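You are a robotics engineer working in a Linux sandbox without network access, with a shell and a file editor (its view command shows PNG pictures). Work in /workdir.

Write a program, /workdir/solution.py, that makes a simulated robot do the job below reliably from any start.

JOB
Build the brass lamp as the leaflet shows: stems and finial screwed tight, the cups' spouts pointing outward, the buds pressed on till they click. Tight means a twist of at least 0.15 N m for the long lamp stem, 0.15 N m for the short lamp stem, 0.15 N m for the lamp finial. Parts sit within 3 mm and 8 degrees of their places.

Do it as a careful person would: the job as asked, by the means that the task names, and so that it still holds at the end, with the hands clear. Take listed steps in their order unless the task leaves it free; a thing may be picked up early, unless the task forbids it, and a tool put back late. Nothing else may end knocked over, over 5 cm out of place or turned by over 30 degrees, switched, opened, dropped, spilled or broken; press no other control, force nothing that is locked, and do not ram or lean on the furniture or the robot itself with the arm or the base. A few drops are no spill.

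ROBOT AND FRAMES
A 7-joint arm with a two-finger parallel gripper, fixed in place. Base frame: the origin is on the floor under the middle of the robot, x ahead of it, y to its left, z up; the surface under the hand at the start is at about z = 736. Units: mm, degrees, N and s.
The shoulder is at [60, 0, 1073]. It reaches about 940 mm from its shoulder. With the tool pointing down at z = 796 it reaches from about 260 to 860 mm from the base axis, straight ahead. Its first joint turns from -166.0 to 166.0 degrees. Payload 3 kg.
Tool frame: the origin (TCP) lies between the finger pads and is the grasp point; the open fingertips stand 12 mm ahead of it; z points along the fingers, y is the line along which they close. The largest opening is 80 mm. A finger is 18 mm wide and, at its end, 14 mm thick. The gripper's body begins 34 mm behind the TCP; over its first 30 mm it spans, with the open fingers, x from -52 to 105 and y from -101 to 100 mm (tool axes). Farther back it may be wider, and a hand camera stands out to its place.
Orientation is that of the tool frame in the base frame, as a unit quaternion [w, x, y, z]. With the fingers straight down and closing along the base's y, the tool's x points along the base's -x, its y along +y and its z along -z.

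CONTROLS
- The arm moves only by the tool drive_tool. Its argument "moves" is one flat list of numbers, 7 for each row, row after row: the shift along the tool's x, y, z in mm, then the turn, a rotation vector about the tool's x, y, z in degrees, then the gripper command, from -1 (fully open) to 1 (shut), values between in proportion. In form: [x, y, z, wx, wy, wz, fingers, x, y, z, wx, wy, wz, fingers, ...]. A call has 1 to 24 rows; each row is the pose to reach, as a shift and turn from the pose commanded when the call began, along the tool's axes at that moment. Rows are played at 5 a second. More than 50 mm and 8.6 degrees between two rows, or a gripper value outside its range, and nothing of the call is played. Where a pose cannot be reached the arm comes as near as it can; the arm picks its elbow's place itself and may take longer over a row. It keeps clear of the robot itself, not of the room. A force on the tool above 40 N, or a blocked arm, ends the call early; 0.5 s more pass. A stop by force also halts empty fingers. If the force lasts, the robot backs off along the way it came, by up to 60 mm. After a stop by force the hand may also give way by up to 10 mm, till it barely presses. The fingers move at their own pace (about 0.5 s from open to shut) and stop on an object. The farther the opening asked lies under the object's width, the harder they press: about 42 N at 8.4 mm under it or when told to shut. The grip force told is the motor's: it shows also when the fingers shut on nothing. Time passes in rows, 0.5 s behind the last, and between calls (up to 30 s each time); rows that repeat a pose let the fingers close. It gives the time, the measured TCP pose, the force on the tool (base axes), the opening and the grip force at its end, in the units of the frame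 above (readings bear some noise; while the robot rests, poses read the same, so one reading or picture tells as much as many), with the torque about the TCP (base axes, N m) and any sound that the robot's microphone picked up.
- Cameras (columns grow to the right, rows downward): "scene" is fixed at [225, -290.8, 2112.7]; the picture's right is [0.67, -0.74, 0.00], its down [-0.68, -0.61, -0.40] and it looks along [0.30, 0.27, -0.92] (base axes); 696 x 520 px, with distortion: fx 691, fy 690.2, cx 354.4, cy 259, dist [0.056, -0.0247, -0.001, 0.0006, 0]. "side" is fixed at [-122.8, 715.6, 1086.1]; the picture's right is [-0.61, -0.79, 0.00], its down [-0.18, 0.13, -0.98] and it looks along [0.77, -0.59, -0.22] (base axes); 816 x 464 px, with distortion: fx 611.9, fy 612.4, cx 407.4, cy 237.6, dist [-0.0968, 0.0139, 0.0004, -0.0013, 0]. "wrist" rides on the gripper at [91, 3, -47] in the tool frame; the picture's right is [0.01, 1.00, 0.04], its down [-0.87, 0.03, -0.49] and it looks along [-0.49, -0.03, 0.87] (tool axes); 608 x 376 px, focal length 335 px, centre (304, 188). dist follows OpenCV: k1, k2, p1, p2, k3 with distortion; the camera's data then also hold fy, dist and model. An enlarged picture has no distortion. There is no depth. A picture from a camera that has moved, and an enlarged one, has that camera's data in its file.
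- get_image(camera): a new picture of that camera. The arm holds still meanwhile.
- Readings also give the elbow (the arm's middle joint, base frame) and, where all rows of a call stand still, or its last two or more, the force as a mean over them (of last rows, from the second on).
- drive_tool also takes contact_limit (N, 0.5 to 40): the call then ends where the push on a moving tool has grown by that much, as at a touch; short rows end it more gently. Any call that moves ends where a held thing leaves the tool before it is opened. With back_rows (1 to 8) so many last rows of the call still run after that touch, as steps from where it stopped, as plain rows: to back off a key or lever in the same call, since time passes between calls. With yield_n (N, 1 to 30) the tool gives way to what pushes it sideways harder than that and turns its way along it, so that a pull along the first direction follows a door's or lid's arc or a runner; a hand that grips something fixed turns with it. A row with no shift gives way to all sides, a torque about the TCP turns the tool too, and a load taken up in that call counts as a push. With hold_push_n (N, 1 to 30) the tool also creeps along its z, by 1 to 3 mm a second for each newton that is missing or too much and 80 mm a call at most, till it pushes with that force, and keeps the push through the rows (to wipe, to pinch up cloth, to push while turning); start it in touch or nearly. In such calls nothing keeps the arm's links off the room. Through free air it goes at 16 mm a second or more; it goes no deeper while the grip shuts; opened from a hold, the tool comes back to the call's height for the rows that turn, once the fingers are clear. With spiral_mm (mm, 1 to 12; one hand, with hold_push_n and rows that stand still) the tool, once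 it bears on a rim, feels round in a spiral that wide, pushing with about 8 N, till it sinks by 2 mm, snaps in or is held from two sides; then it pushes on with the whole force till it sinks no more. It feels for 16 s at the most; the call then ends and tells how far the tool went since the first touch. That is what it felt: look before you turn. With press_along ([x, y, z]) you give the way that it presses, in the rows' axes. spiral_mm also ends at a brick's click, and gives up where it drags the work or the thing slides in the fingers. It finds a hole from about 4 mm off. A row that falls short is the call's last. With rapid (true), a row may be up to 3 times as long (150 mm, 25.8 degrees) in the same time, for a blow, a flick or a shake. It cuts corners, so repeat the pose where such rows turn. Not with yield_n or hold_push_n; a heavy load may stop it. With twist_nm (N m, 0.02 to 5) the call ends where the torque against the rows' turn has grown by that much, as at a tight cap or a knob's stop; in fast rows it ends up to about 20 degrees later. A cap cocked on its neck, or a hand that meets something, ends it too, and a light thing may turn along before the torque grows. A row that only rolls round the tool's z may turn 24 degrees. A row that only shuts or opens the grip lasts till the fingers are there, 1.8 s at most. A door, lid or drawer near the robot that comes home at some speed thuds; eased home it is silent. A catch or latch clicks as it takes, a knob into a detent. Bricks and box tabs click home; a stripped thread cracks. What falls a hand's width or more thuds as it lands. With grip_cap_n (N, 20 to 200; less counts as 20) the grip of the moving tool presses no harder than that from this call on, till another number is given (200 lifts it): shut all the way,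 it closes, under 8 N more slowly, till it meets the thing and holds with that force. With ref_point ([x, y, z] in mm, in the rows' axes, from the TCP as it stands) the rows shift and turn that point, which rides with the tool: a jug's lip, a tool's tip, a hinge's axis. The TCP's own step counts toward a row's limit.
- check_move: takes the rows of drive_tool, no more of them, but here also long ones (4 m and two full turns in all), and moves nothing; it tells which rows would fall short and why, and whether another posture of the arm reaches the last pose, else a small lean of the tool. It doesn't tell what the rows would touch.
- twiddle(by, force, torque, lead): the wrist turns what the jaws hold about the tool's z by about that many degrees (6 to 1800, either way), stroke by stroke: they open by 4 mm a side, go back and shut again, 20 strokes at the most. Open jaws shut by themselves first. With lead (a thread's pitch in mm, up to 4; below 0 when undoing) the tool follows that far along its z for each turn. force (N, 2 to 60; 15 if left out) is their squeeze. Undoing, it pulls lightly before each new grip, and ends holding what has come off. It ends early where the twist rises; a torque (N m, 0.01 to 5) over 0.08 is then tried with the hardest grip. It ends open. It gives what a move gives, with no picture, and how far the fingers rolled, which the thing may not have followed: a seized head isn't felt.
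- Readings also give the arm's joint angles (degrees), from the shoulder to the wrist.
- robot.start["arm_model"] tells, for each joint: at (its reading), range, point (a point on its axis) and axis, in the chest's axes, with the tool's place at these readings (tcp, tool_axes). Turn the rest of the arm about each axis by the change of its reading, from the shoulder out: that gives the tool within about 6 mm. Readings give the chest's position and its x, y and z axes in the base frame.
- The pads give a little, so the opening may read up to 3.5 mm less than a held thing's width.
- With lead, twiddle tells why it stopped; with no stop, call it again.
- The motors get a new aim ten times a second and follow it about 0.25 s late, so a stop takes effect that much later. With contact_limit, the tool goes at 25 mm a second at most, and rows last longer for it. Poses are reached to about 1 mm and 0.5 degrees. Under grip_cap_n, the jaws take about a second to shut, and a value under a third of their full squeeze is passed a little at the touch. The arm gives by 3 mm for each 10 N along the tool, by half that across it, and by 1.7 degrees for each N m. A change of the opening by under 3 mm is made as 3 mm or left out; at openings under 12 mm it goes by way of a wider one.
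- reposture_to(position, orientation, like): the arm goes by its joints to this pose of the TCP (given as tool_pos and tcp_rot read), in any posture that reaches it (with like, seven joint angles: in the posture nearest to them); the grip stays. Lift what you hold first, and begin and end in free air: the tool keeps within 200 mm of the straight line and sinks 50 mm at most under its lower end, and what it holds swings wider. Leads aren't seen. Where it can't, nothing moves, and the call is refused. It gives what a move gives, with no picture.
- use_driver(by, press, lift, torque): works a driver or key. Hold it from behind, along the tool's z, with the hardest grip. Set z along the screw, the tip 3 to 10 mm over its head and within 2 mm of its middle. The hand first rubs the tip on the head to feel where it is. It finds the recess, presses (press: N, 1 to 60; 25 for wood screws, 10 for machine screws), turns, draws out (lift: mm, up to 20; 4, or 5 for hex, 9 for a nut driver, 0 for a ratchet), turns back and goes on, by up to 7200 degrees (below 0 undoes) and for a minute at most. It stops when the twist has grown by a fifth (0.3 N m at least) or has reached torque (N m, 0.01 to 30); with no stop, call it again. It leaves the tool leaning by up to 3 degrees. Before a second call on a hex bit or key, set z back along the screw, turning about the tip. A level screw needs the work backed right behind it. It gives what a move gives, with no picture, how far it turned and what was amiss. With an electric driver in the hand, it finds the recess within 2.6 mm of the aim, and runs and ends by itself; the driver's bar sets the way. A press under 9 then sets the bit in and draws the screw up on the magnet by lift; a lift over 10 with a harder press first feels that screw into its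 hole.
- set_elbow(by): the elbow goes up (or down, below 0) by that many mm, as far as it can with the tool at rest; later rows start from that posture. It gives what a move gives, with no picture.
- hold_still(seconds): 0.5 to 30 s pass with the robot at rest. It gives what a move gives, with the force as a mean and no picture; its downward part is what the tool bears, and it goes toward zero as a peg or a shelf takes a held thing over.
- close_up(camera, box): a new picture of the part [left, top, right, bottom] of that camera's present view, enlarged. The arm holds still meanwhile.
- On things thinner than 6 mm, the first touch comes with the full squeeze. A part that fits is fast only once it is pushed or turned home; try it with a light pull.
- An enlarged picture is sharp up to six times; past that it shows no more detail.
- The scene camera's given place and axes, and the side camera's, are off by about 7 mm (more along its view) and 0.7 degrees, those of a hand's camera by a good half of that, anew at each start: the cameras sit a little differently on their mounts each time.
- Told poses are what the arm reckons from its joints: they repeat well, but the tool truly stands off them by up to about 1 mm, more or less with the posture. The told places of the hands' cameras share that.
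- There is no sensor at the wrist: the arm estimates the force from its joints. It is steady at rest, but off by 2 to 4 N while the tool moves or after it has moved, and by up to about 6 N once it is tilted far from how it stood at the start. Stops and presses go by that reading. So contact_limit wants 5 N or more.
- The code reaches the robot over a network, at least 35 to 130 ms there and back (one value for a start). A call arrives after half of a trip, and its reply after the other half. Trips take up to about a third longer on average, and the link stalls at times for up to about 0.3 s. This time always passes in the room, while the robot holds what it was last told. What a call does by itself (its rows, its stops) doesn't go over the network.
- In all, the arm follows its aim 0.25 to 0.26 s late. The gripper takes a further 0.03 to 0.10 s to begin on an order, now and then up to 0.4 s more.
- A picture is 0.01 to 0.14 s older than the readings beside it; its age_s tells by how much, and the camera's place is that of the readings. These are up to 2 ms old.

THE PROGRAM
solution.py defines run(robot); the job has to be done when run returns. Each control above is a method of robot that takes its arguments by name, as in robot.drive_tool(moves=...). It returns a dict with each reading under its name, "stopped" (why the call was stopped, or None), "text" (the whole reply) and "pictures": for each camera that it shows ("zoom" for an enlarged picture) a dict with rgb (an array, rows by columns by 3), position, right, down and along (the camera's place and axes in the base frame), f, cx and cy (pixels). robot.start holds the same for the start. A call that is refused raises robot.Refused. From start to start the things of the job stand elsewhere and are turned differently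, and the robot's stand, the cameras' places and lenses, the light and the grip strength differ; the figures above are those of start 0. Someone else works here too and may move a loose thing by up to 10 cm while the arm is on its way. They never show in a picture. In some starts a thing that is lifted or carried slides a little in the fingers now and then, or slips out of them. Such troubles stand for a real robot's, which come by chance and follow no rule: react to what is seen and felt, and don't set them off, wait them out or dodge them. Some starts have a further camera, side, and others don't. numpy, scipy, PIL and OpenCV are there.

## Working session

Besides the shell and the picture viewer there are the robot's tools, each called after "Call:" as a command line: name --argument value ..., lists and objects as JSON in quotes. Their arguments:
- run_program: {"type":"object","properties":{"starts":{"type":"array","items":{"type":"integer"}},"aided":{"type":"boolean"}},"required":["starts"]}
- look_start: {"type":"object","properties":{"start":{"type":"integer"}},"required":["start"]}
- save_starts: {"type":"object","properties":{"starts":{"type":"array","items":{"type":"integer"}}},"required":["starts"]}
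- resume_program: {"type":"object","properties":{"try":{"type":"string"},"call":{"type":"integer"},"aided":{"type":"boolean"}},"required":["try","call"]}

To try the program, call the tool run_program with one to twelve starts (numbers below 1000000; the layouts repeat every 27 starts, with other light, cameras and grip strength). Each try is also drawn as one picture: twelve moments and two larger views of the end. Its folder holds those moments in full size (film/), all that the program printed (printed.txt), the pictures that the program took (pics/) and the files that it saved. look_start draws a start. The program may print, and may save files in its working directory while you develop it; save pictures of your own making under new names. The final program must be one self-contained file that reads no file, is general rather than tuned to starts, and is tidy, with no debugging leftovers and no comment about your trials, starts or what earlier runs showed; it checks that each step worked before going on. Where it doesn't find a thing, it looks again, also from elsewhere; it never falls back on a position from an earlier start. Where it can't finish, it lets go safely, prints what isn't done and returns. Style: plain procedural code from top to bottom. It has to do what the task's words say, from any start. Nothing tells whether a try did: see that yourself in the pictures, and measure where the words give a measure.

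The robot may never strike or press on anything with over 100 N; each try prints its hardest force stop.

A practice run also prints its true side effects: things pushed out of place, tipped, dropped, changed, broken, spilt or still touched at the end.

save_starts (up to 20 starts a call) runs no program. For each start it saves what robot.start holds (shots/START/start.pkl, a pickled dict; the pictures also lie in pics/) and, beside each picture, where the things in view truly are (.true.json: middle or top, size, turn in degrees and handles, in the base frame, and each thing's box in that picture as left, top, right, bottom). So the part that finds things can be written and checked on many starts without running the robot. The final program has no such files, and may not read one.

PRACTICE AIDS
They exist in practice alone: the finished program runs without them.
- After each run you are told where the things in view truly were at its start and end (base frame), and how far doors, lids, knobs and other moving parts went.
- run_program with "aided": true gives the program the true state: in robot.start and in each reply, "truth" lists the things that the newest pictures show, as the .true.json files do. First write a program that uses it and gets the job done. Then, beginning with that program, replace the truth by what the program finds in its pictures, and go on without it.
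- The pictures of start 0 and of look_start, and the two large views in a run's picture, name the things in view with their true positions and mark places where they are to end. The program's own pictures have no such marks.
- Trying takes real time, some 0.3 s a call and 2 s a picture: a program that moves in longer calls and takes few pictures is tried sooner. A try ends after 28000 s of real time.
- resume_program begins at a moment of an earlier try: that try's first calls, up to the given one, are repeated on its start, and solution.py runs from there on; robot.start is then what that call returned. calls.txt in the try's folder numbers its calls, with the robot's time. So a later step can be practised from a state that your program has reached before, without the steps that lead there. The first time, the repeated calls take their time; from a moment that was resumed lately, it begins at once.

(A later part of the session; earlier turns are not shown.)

View /workdir/runs/003_start0/pics/001_zoom.png

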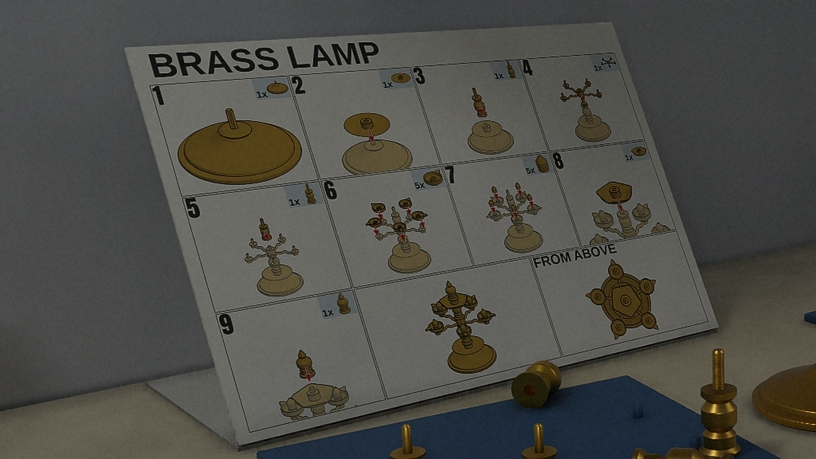

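View /workdir/runs/003_start0/pics/002_zoom.png

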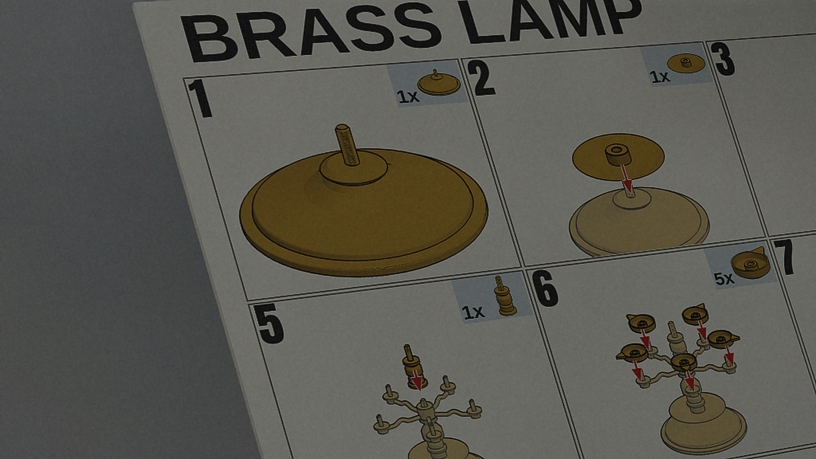

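View /workdir/runs/003_start0/pics/003_zoom.png

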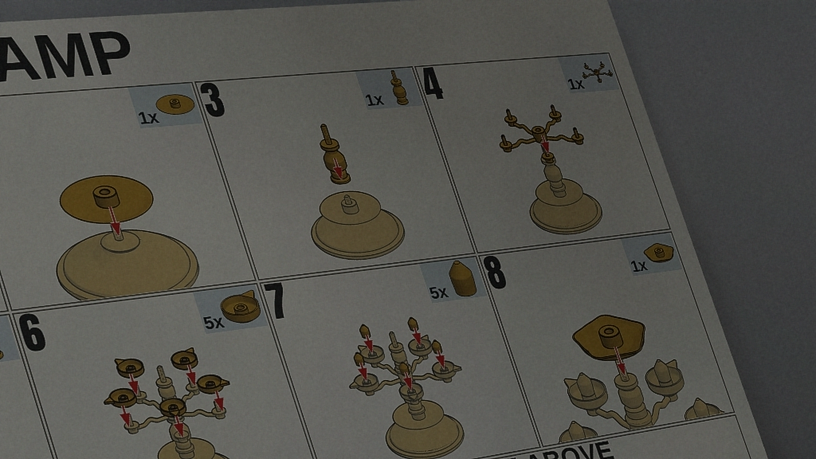

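View /workdir/runs/003_start0/pics/004_zoom.png

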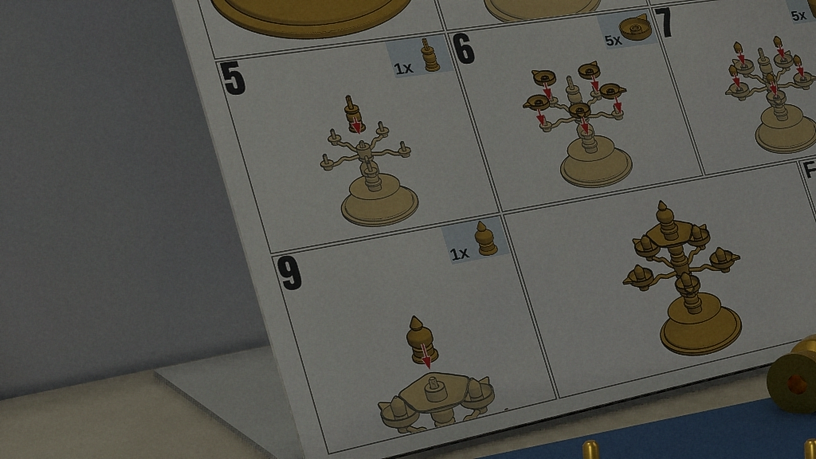

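View /workdir/runs/003_start0/pics/005_zoom.png

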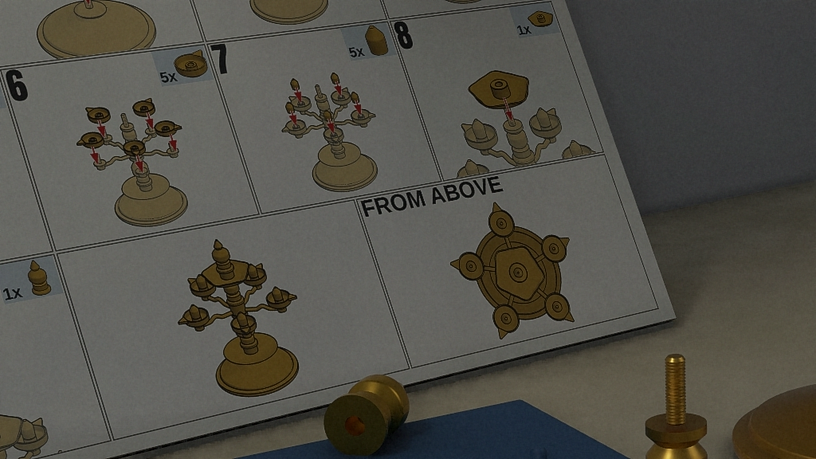

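View /workdir/runs/003_start0/pics/011_zoom.png

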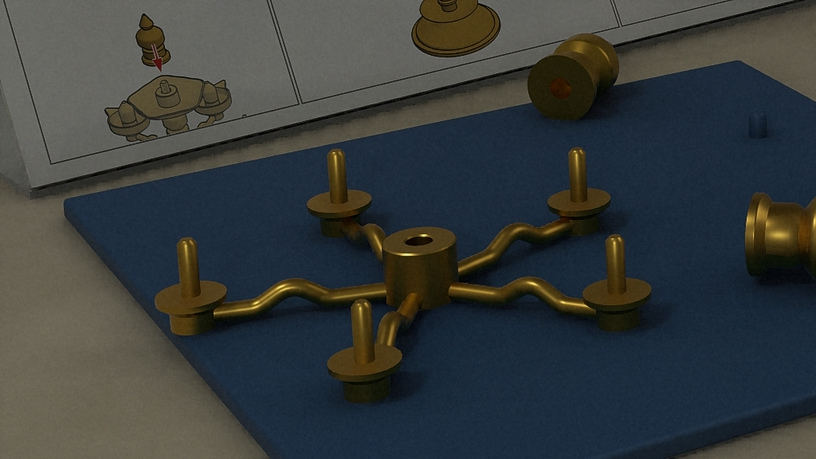

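View /workdir/runs/003_start0/pics/012_zoom.png

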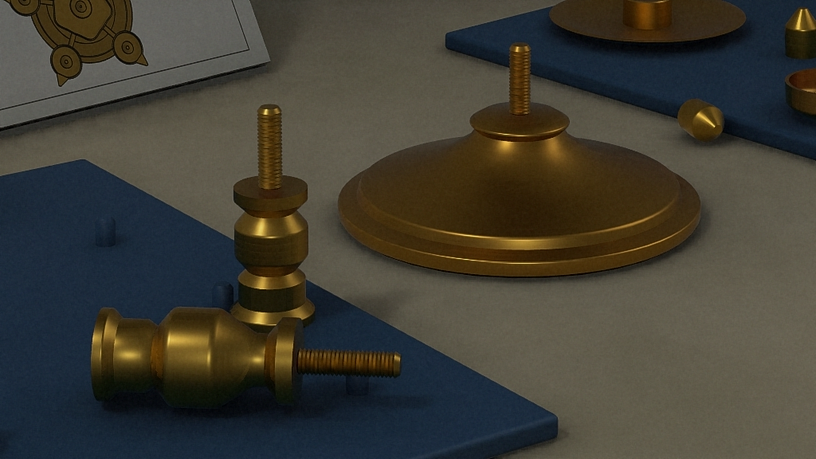

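View /workdir/runs/003_start0/pics/013_zoom.png

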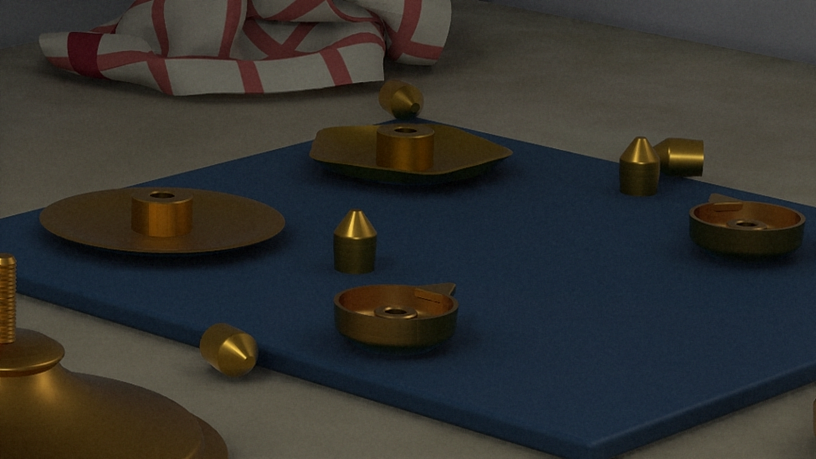

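View /workdir/runs/003_start0/pics/014_zoom.png

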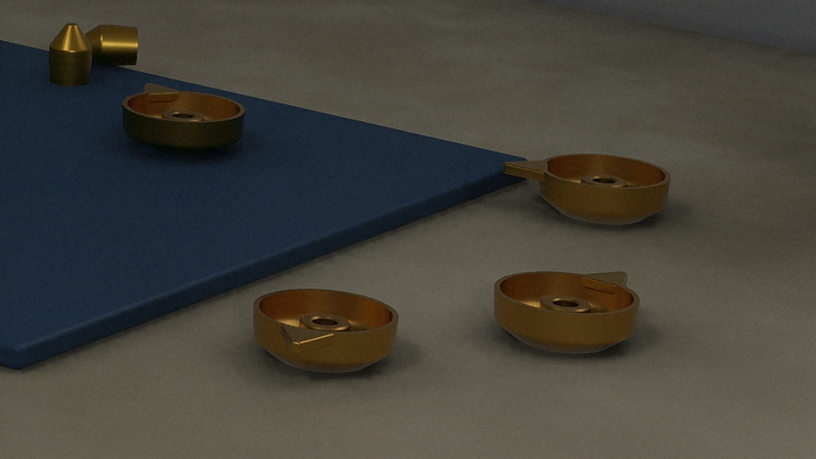

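View /workdir/runs/003_start0/pics/015_zoom.png

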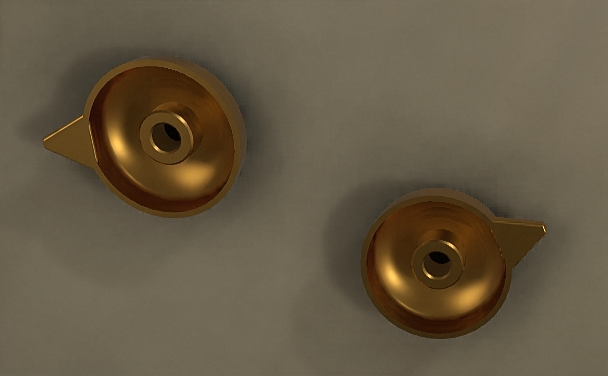

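View /workdir/runs/003_start0/pics/017_zoom.png

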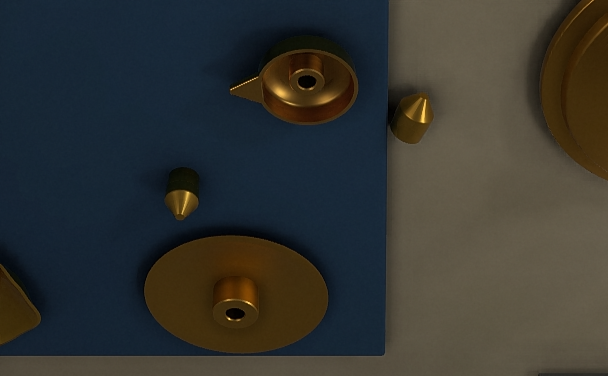

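View /workdir/runs/003_start0/pics/018_zoom.png

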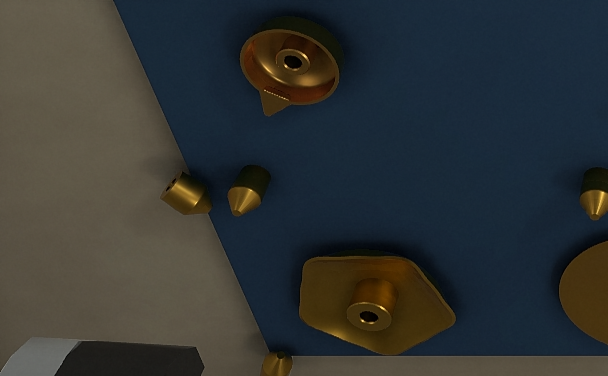

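View /workdir/runs/003_start0/pics/010_zoom.png

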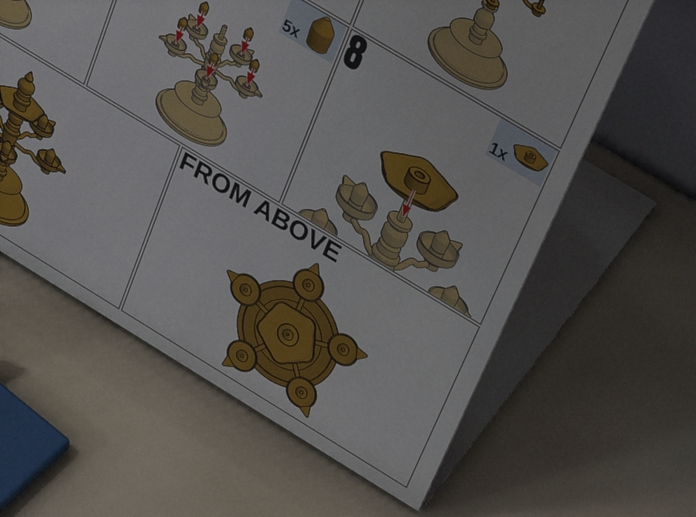

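View /workdir/runs/003_start0/film.png

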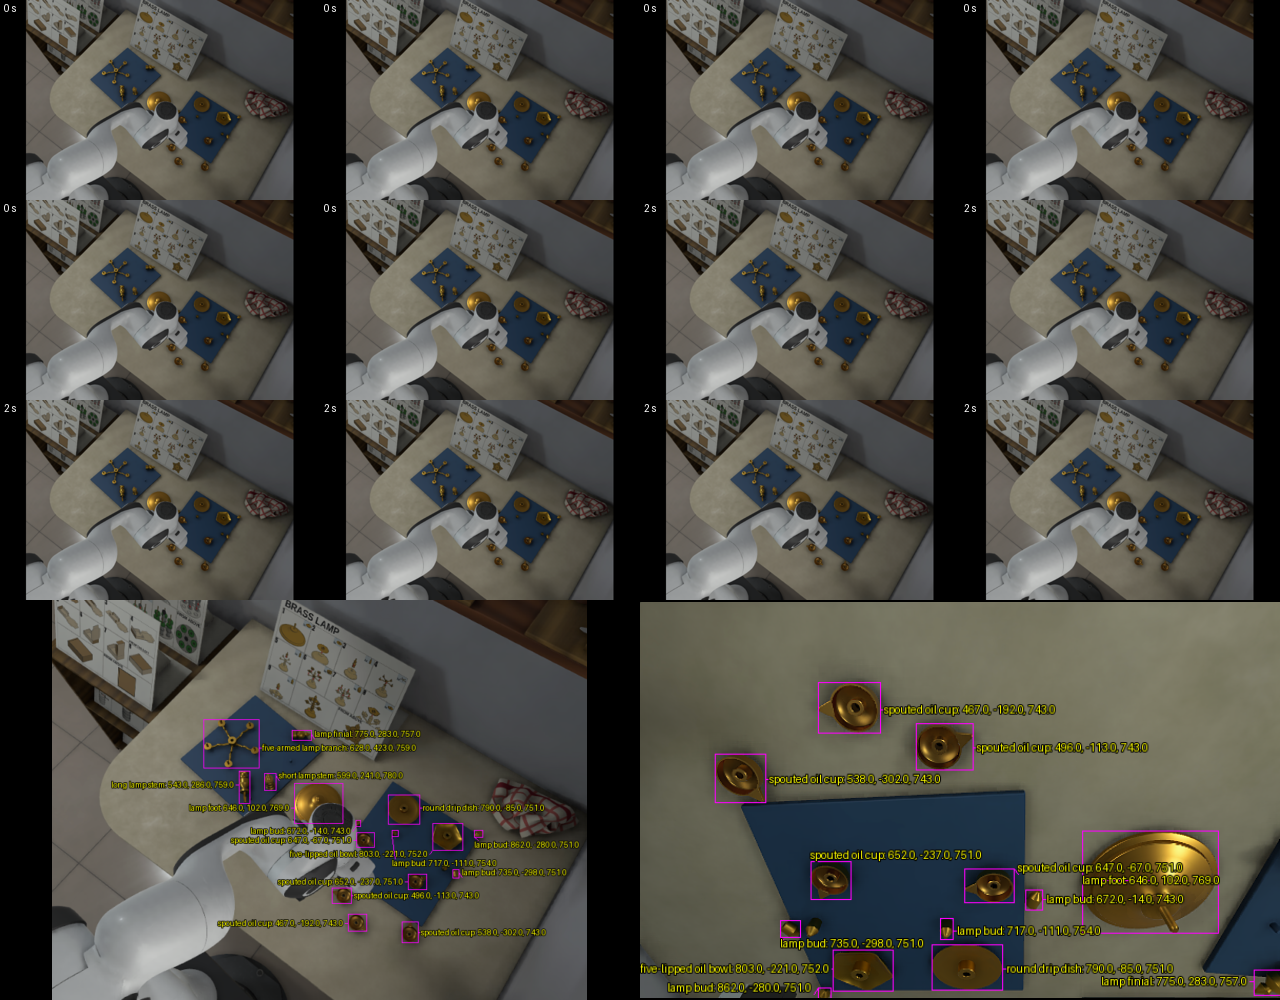

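```bash
cd /workdir && mkdir -p tmp && python3 - <<'EOF'
import json,glob,pickle,numpy as np,cv2
for s in range(30):
    seen={}
    cams=[]
    for c in ['scene','wrist','side']:
        try: T=json.load(open(f'/workdir/shots/{s}/pics/000_{c}.true.json'))['things']
        except Exception as e: continue
        cams.append((c,len(T)))
        for t in T: seen[(t['name'],tuple(t['centre']))]=t
    d=pickle.load(open(f'shots/{s}/start.pkl','rb'))
    print('start',s,cams,d['tool_pos'],d['tcp_rot'],d['joint angles'],d['chest position'])
    short={'five-armed lamp branch':'br','five-lipped oil bowl':'bowl','lamp bud':'bud','lamp finial':'fin','lamp foot':'FOOT','long lamp stem':'LS','short lamp stem':'SS','round drip dish':'dish','spouted oil cup':'cup'}
    o=''
    for k in sorted(seen):
        t=seen[k]; c=t['centre']
        o+=f"{short.get(t['name'],t['name'])}(r{np.hypot(c[0]-60,c[1]):.0f},a{np.degrees(np.arctan2(c[1],c[0]-60)):.0f}"+(f",t{t['tilt']}" if t['tilt'] else '')+") "
    print('   ',o)
for g in range(3):
    ims=[]
    for s in range(g*9,g*9+9):
        im=cv2.imread(f'shots/{s}/pics/000_scene.png'); im=cv2.resize(im,(640,478)); cv2.putText(im,str(s),(5,25),0,0.9,(0,255,255),2); ims.append(im)
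    cv2.imwrite(f'tmp/scenes{g}.png',np.vstack([np.hstack(ims[i*3:i*3+3]) for i in range(3)]))
EOF
```

```text
start 0 [('scene', 16), ('wrist', 16), ('side', 16)] [476.6, -88.9, 994.5] [0.001, 0.001, 1.0, 0.002] [3.1, -15.4, -15.3, 147.2, -5.1, 47.7, -8.1] [0.0, -0.0, 1073.1]
    br(r708,a37) bowl(r775,a-17) bud(r612,a-1,t90) bud(r666,a-10) bud(r738,a-24,t90) bud(r849,a-19,t90) fin(r769,a22,t90) FOOT(r595,a10) LS(r561,a31,t90) dish(r735,a-7) SS(r590,a24) cup(r450,a-25) cup(r450,a-15) cup(r565,a-32) cup(r591,a-7) cup(r638,a-22) 
start 1 [('scene', 16), ('wrist', 16), ('side', 16)] [434.8, -215.9, 1029.6] [0.0, 0.0, 1.0, 0.0] [5.9, -20.6, -34.8, 143.2, -14.2, 54.8, -18.9] [-0.1, -0.2, 1072.8]
    br(r607,a34) bowl(r818,a-20) bud(r526,a-4,t90) bud(r689,a-24,t90) bud(r682,a-15) bud(r708,a-18) fin(r709,a7,t90) FOOT(r545,a7) LS(r485,a23,t90) dish(r718,a-7) SS(r595,a23) cup(r495,a-30) cup(r565,a-38) cup(r500,a-17) cup(r580,a-15) cup(r749,a-30) 
start 2 [('scene', 16), ('wrist', 16), ('side', 16)] [402.9, -91.2, 1007.0] [0.001, 0.0, 1.0, 0.0] [-13.5, -29.8, -1.4, 158.3, -0.8, 51.4, -14.2] [-0.0, 0.0, 1073.0]
    br(r712,a-8) bowl(r866,a-63) bud(r737,a-71,t90) bud(r812,a-67,t90) bud(r772,a-65,t90) bud(r562,a-46,t90) fin(r767,a-20,t90) FOOT(r600,a-37) LS(r523,a-26,t90) dish(r758,a-53) SS(r615,a-23,t92) cup(r532,a-77) cup(r632,a-75) cup(r680,a-67) cup(r528,a-57) cup(r616,a-54) 
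start 3 [('scene', 16), ('wrist', 16), ('side', 16)] [445.2, -69.2, 1046.8] [0.0, -0.003, 1.0, -0.001] [-9.1, -25.9, -1.0, 148.8, -0.6, 57.1, -10.0] [-0.0, -0.2, 1073.0]
    br(r791,a83) bowl(r844,a30) bud(r724,a40) bud(r735,a36) bud(r750,a33) bud(r797,a21,t90) fin(r787,a68,t90) FOOT(r586,a52) LS(r647,a61,t90) dish(r804,a39) SS(r704,a74,t92) cup(r527,a25) cup(r607,a31) cup(r653,a37) cup(r659,a11) cup(r780,a18) 
start 4 [('scene', 16), ('wrist', 16), ('side', 16)] [422.3, 238.6, 1034.4] [0.0, 0.001, 1.0, 0.0] [31.9, -17.0, 1.4, 142.9, 0.5, 54.2, 33.1] [0.0, -0.2, 1073.1]
    br(r831,a73) bowl(r828,a23) bud(r585,a40,t90) bud(r714,a37) bud(r683,a31,t90) bud(r742,a20,t90) fin(r770,a53,t90) FOOT(r649,a51) LS(r632,a68,t90) dish(r791,a35) SS(r708,a68) cup(r459,a33) cup(r534,a19) cup(r605,a29) cup(r641,a22) cup(r738,a12) 
start 5 [('scene', 16), ('wrist', 16), ('side', 16)] [538.7, -1.5, 1035.3] [0.0, -0.001, 1.0, 0.0] [-0.2, -9.3, 0.0, 134.8, 0.0, 54.5, -0.3] [0.1, 0.1, 1073.0]
    br(r691,a44) bowl(r775,a-10) bud(r578,a3,t90) bud(r603,a7,t90) bud(r627,a-5,t90) bud(r732,a-18,t90) fin(r696,a28,t90) FOOT(r586,a16) LS(r582,a30,t90) dish(r732,a-0) SS(r657,a33,t92) cup(r376,a-13) cup(r415,a-26) cup(r559,a-2) cup(r593,a-13) cup(r697,a-24) 
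start 6 [('scene', 16), ('wrist', 16), ('side', 16)] [442.2, 287.4, 1055.8] [0.0, -0.001, 1.0, 0.0] [36.8, -10.8, 0.2, 133.2, 0.0, 57.6, 36.9] [-0.1, 0.1, 1073.0]
    br(r755,a54) bowl(r873,a9) bud(r557,a20,t90) bud(r652,a22,t90) bud(r741,a8,t90) bud(r820,a3,t90) fin(r784,a36,t90) FOOT(r620,a35) LS(r597,a56,t90) dish(r773,a19) SS(r657,a47,t92) cup(r445,a9) cup(r477,a-3) cup(r641,a19) cup(r640,a10) cup(r711,a-5) 
start 7 [('scene', 16), ('wrist', 16), ('side', 16)] [464.7, -139.7, 1029.6] [0.001, 0.0, 1.0, 0.0] [-0.8, -18.6, -17.8, 144.2, -6.9, 53.7, -13.6] [-0.0, -0.0, 1073.0]
    br(r704,a40) bowl(r863,a-20) bud(r478,a-10,t90) bud(r552,a-7,t90) bud(r667,a-7) bud(r719,a-19) fin(r652,a20,t90) FOOT(r538,a6) LS(r507,a23,t90) dish(r748,a-8) SS(r627,a24) cup(r506,a-15,t21) cup(r628,a-36) cup(r569,a-26) cup(r621,a-12) cup(r719,a-32) 
start 8 [('scene', 16), ('wrist', 16), ('side', 16)] [372.2, 418.1, 1019.2] [0.0, 0.0, 1.0, 0.0] [52.7, -1.0, 0.6, 127.8, 0.0, 53.2, 53.3] [-0.0, -0.1, 1072.9]
    br(r770,a59) bowl(r798,a7) bud(r548,a14,t90) bud(r596,a18,t90) bud(r687,a13) bud(r842,a3,t90) fin(r756,a48,t90) FOOT(r632,a32) LS(r544,a50,t90) dish(r754,a16) SS(r631,a50,t92) cup(r410,a-7) cup(r481,a5) cup(r597,a-14) cup(r647,a10) cup(r733,a-6) 
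start 9 [('scene', 16), ('wrist', 16), ('side', 16)] [393.0, -62.8, 1079.2] [0.0, 0.0, 1.0, 0.0] [-9.5, -38.6, -1.0, 153.3, -0.7, 65.3, -10.0] [-0.0, -0.0, 1073.0]
    br(r777,a63) bowl(r872,a11) bud(r629,a24,t90) bud(r712,a16) bud(r730,a9,t90) bud(r788,a10,t90) fin(r825,a51,t90) FOOT(r536,a36) LS(r579,a49,t90) dish(r765,a23) SS(r654,a56,t92) cup(r527,a19) cup(r616,a15) cup(r635,a-2,t31) cup(r655,a5) cup(r722,a0) 
start 10 [('scene', 16), ('wrist', 16), ('side', 16)] [466.6, -132.9, 999.1] [0.0, 0.001, 1.0, 0.0] [4.4, -16.2, -22.5, 146.5, -8.1, 48.8, -11.9] [0.1, 0.1, 1073.0]
    br(r726,a26) bowl(r843,a-31,t20) bud(r503,a-16,t90) bud(r516,a-19,t90) bud(r637,a-25,t90) bud(r737,a-28,t90) fin(r721,a9,t90) FOOT(r630,a-2) LS(r509,a18,t90) dish(r726,a-17) SS(r580,a14) cup(r392,a-45) cup(r498,a-31) cup(r690,a-42) cup(r578,a-20) cup(r670,a-35) 
start 11 [('scene', 16), ('wrist', 16), ('side', 16)] [479.4, -62.5, 1085.1] [0.001, 0.0, 1.0, 0.001] [-7.1, -22.2, -1.3, 139.7, -0.5, 62.4, -8.1] [-0.0, -0.0, 1072.8]
    br(r807,a70) bowl(r774,a18) bud(r696,a12,t90) bud(r724,a15,t90) bud(r778,a13,t90) bud(r858,a12,t90) fin(r733,a45,t90) FOOT(r609,a45) LS(r523,a66,t90) dish(r741,a28) SS(r645,a55,t81) cup(r507,a3) cup(r551,a19) cup(r594,a28) cup(r644,a17) cup(r701,a4) 
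start 12 [('scene', 16), ('wrist', 16), ('side', 16)] [481.9, 178.0, 1083.8] [0.0, 0.0, 1.0, 0.0] [22.5, -16.0, 0.4, 134.2, 0.1, 61.8, 22.8] [0.1, -0.0, 1073.1]
    br(r818,a90) bowl(r870,a38) bud(r719,a49) bud(r727,a45) bud(r739,a41) bud(r736,a38,t90) fin(r837,a65,t90) FOOT(r681,a67) LS(r561,a80,t90) dish(r791,a51) SS(r706,a79) cup(r645,a52) cup(r568,a45) cup(r599,a36) cup(r556,a26) cup(r668,a26) 
start 13 [('scene', 16), ('wrist', 16), ('side', 16)] [502.4, -128.1, 1024.5] [0.0, 0.0, 1.0, 0.0] [14.4, -13.4, -29.9, 138.8, -8.3, 53.1, -9.9] [-0.3, -0.1, 1072.9]
    br(r766,a67) bowl(r879,a13) bud(r598,a29,t90) bud(r605,a23,t90) bud(r707,a24) bud(r756,a13) fin(r772,a36,t90) FOOT(r637,a38) LS(r524,a53,t90) dish(r787,a23) SS(r670,a53) cup(r447,a14) cup(r506,a2) cup(r631,a6) cup(r661,a18) cup(r682,a-4) 
start 14 [('scene', 16), ('wrist', 16), ('side', 16)] [531.6, 162.0, 987.9] [0.0, 0.0, 1.0, 0.0] [18.6, -2.1, 0.4, 134.3, 0.0, 47.8, 19.0] [0.0, -0.0, 1072.9]
    br(r816,a103) bowl(r888,a52) bud(r608,a66,t90) bud(r707,a63) bud(r688,a57,t90) bud(r805,a52,t90) fin(r778,a89,t90) FOOT(r643,a76) LS(r542,a89,t90) dish(r787,a62) SS(r701,a98,t92) cup(r589,a61) cup(r661,a62) cup(r648,a45) cup(r674,a38,t15) cup(r773,a42) 
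start 15 [('scene', 16), ('wrist', 16), ('side', 16)] [547.5, -59.1, 1061.9] [0.0, 0.0, 1.0, 0.0] [3.3, -9.1, -9.9, 130.3, -1.8, 58.7, -5.5] [0.0, -0.1, 1072.9]
    br(r712,a49) bowl(r763,a-13) bud(r620,a2) bud(r667,a-14,t90) bud(r671,a-11) bud(r700,a-17,t90) fin(r693,a16,t90) FOOT(r514,a13) LS(r489,a38,t90) dish(r701,a1) SS(r576,a40,t92) cup(r412,a-12) cup(r530,a-17) cup(r560,a-1) cup(r594,a-8) cup(r693,a-24) 
start 16 [('scene', 16), ('wrist', 16), ('side', 16)] [409.7, 341.4, 1042.2] [0.0, 0.0, 1.0, 0.0] [44.2, -8.1, 0.1, 132.5, 0.0, 55.7, 44.3] [0.0, -0.1, 1073.0]
    br(r748,a35) bowl(r817,a-20) bud(r482,a-7,t90) bud(r536,a-4,t90) bud(r641,a-20,t90) bud(r710,a-23,t90) fin(r681,a20,t107) FOOT(r555,a9) LS(r445,a31,t90) dish(r716,a-8) SS(r638,a28) cup(r368,a-25) cup(r473,a-36) cup(r549,a-20) cup(r606,a-25) cup(r664,a-31) 
start 17 [('scene', 16), ('wrist', 16), ('side', 16)] [451.6, 159.5, 1007.9] [0.0, 0.0, 1.0, 0.0] [21.5, -16.7, 0.6, 146.9, 0.2, 49.8, 22.0] [0.1, 0.1, 1072.9]
    br(r653,a35) bowl(r813,a-27) bud(r660,a-24,t90) bud(r711,a-30,t90) bud(r722,a-25) bud(r773,a-23,t90) fin(r703,a-2,t90) FOOT(r481,a2) LS(r396,a21,t90) dish(r730,a-13) SS(r573,a19) cup(r505,a-43) cup(r478,a-31) cup(r572,a-22) cup(r721,a-40) cup(r687,a-35) 
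start 18 [('scene', 16), ('wrist', 16), ('side', 16)] [348.5, -148.7, 1071.0] [0.0, -0.001, 1.0, 0.0] [-14.5, -42.2, -11.7, 156.1, -8.6, 65.7, -19.8] [-0.0, -0.2, 1073.0]
    br(r728,a37) bowl(r768,a-23) bud(r434,a-7,t90) bud(r526,a-12,t90) bud(r646,a-24) bud(r677,a-28,t90) fin(r715,a17,t90) FOOT(r527,a5) LS(r485,a35,t90) dish(r682,a-12) SS(r615,a25,t92) cup(r348,a-19) cup(r506,a-30) cup(r478,a-18) cup(r554,a-25) cup(r658,a-37) 
start 19 [('scene', 16), ('wrist', 16), ('side', 16)] [390.1, -97.0, 1047.7] [0.0, 0.0, 1.0, 0.0] [-15.3, -35.6, -1.1, 156.0, -0.7, 59.6, -15.8] [-0.0, 0.0, 1072.9]
    br(r811,a60) bowl(r871,a6) bud(r563,a19,t90) bud(r655,a23,t90) bud(r696,a7,t90) bud(r799,a4,t90) fin(r795,a46,t90) FOOT(r569,a34) LS(r461,a48,t90) dish(r762,a18) SS(r659,a50) cup(r562,a13) cup(r610,a18) cup(r604,a5) cup(r617,a-6,t27) cup(r695,a-1) 
start 20 [('scene', 16), ('wrist', 16), ('side', 16)] [234.9, 485.9, 1066.5] [0.0, 0.0, 1.0, 0.0] [68.9, -5.0, 1.3, 125.1, 0.1, 59.9, 70.1] [0.0, 0.0, 1073.1]
    br(r821,a69) bowl(r858,a18,t19) bud(r559,a35,t90) bud(r638,a32,t90) bud(r680,a29) bud(r731,a12,t90) fin(r801,a41,t90) FOOT(r635,a43) LS(r570,a64,t90) dish(r759,a28) SS(r644,a60) cup(r529,a25) cup(r548,a0) cup(r615,a24) cup(r669,a17) cup(r645,a1) 
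start 21 [('scene', 16), ('wrist', 16), ('side', 16)] [398.8, -142.2, 1077.8] [0.0, 0.0, 1.0, 0.0] [-21.7, -32.5, -1.0, 149.2, -0.6, 63.3, -22.3] [-0.1, -0.0, 1073.0]
    br(r748,a48) bowl(r762,a-7) bud(r628,a-7,t90) bud(r653,a0) bud(r668,a-4) bud(r853,a-9) fin(r736,a20,t90) FOOT(r510,a21) LS(r502,a44,t90) dish(r722,a3) SS(r608,a36) cup(r416,a-18) cup(r531,a-26) cup(r545,a-9) cup(r573,a1) cup(r710,a-20) 
start 22 [('scene', 16), ('wrist', 16), ('side', 16)] [454.1, 16.3, 997.2] [0.0, 0.0, 1.0, 0.0] [1.6, -20.9, 0.8, 152.5, 0.4, 48.3, 2.1] [-0.1, 0.0, 1073.0]
    br(r799,a60) bowl(r842,a10) bud(r578,a21,t90) bud(r632,a26,t90) bud(r729,a16) bud(r718,a8,t90) fin(r802,a39,t90) FOOT(r669,a36) LS(r651,a46,t90) dish(r787,a22) SS(r700,a50) cup(r485,a18) cup(r576,a-2) cup(r634,a17) cup(r645,a7) cup(r724,a-0) 
start 23 [('scene', 16), ('wrist', 16), ('side', 16)] [400.0, 274.9, 1100.2] [0.001, 0.001, 1.0, 0.0] [38.6, -20.5, 0.4, 136.0, 0.1, 64.4, 38.9] [-0.2, 0.1, 1072.9]
    br(r763,a69) bowl(r823,a16) bud(r642,a23,t90) bud(r681,a28) bud(r712,a14,t90) bud(r729,a16) fin(r774,a53,t90) FOOT(r622,a45) LS(r559,a64,t90) dish(r762,a27) SS(r617,a59) cup(r544,a25) cup(r509,a10) cup(r603,a16) cup(r620,a9) cup(r704,a8) 
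start 24 [('scene', 16), ('wrist', 16), ('side', 16)] [449.6, -180.6, 987.7] [0.0, 0.001, 1.0, 0.001] [18.5, -18.4, -43.7, 146.6, -16.8, 48.2, -12.1] [0.1, 0.0, 1072.9]
    br(r736,a26) bowl(r798,a-33) bud(r463,a-19,t90) bud(r520,a-15,t90) bud(r636,a-36,t90) bud(r558,a-19,t90) fin(r725,a13,t90) FOOT(r549,a-1) LS(r514,a13,t90) dish(r697,a-19) SS(r619,a15,t92) cup(r372,a-39) cup(r490,a-52) cup(r584,a-49) cup(r454,a-30) cup(r549,a-25) 
start 25 [('scene', 16), ('wrist', 16), ('side', 16)] [484.7, -4.1, 1044.4] [0.0, 0.001, 1.0, 0.0] [0.0, -19.4, -0.5, 143.6, -0.2, 55.9, -0.3] [-0.1, 0.2, 1073.1]
    br(r666,a39) bowl(r854,a-19,t19) bud(r644,a-5) bud(r658,a-9) bud(r698,a-19,t90) bud(r731,a-23,t90) fin(r738,a9,t90) FOOT(r571,a8) LS(r607,a20,t99) dish(r724,a-6) SS(r600,a28,t92) cup(r588,a-37) cup(r549,a-14) cup(r666,a-32) cup(r577,a-7) cup(r657,a-22) 
start 26 [('scene', 16), ('wrist', 16), ('side', 16)] [398.3, -276.9, 1070.4] [-0.001, 0.0, 1.0, 0.0] [9.1, -26.9, -44.5, 138.2, -20.9, 63.4, -22.5] [-0.1, 0.1, 1073.0]
    br(r646,a41) bowl(r748,a-13) bud(r479,a-4,t90) bud(r505,a2,t90) bud(r606,a1) bud(r677,a-16,t90) fin(r660,a12,t90) FOOT(r483,a14) LS(r468,a32,t82) dish(r685,a-1) SS(r599,a30,t90) cup(r339,a-10) cup(r573,a-33) cup(r545,a-8) cup(r590,a-14) cup(r642,a-24) 
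start 27 [('scene', 16), ('wrist', 16), ('side', 16)] [324.7, -308.1, 1010.9] [0.0, 0.0, 1.0, 0.0] [-48.2, -20.0, -1.1, 149.5, -0.5, 50.5, -49.0] [0.2, -0.1, 1073.0]
    br(r708,a37) bowl(r775,a-17) bud(r612,a-1,t90) bud(r666,a-10) bud(r738,a-24,t90) bud(r849,a-19,t90) fin(r769,a22,t90) FOOT(r595,a10) LS(r561,a31,t90) dish(r735,a-7) SS(r590,a24) cup(r450,a-25) cup(r450,a-15) cup(r565,a-32) cup(r591,a-7) cup(r638,a-22) 
start 28 [('scene', 16), ('wrist', 16), ('side', 16)] [485.6, 82.5, 1053.1] [0.0, 0.0, 1.0, 0.0] [10.8, -18.5, 0.2, 141.3, 0.1, 57.2, 10.9] [-0.0, 0.0, 1072.8]
    br(r607,a34) bowl(r818,a-20) bud(r526,a-4,t90) bud(r689,a-24,t90) bud(r682,a-15) bud(r708,a-18) fin(r709,a7,t90) FOOT(r545,a7) LS(r485,a23,t90) dish(r718,a-7) SS(r595,a23) cup(r495,a-30) cup(r565,a-38) cup(r500,a-17) cup(r580,a-15) cup(r749,a-30) 
start 29 [('scene', 16), ('wrist', 16), ('side', 16)] [482.9, -41.2, 1041.0] [0.0, -0.002, 1.0, -0.001] [-3.9, -19.2, -1.6, 143.8, -0.8, 55.3, -5.1] [-0.2, -0.0, 1073.0]
    br(r678,a34) bowl(r883,a-22) bud(r564,a-7,t90) bud(r761,a-30,t90) bud(r791,a-24,t90) bud(r834,a-26,t90) fin(r744,a21,t90) FOOT(r593,a2) LS(r505,a13,t90) dish(r767,a-12) SS(r594,a17,t92) cup(r563,a-37) cup(r540,a-17) cup(r660,a-34) cup(r625,a-14) cup(r702,a-26) 
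```

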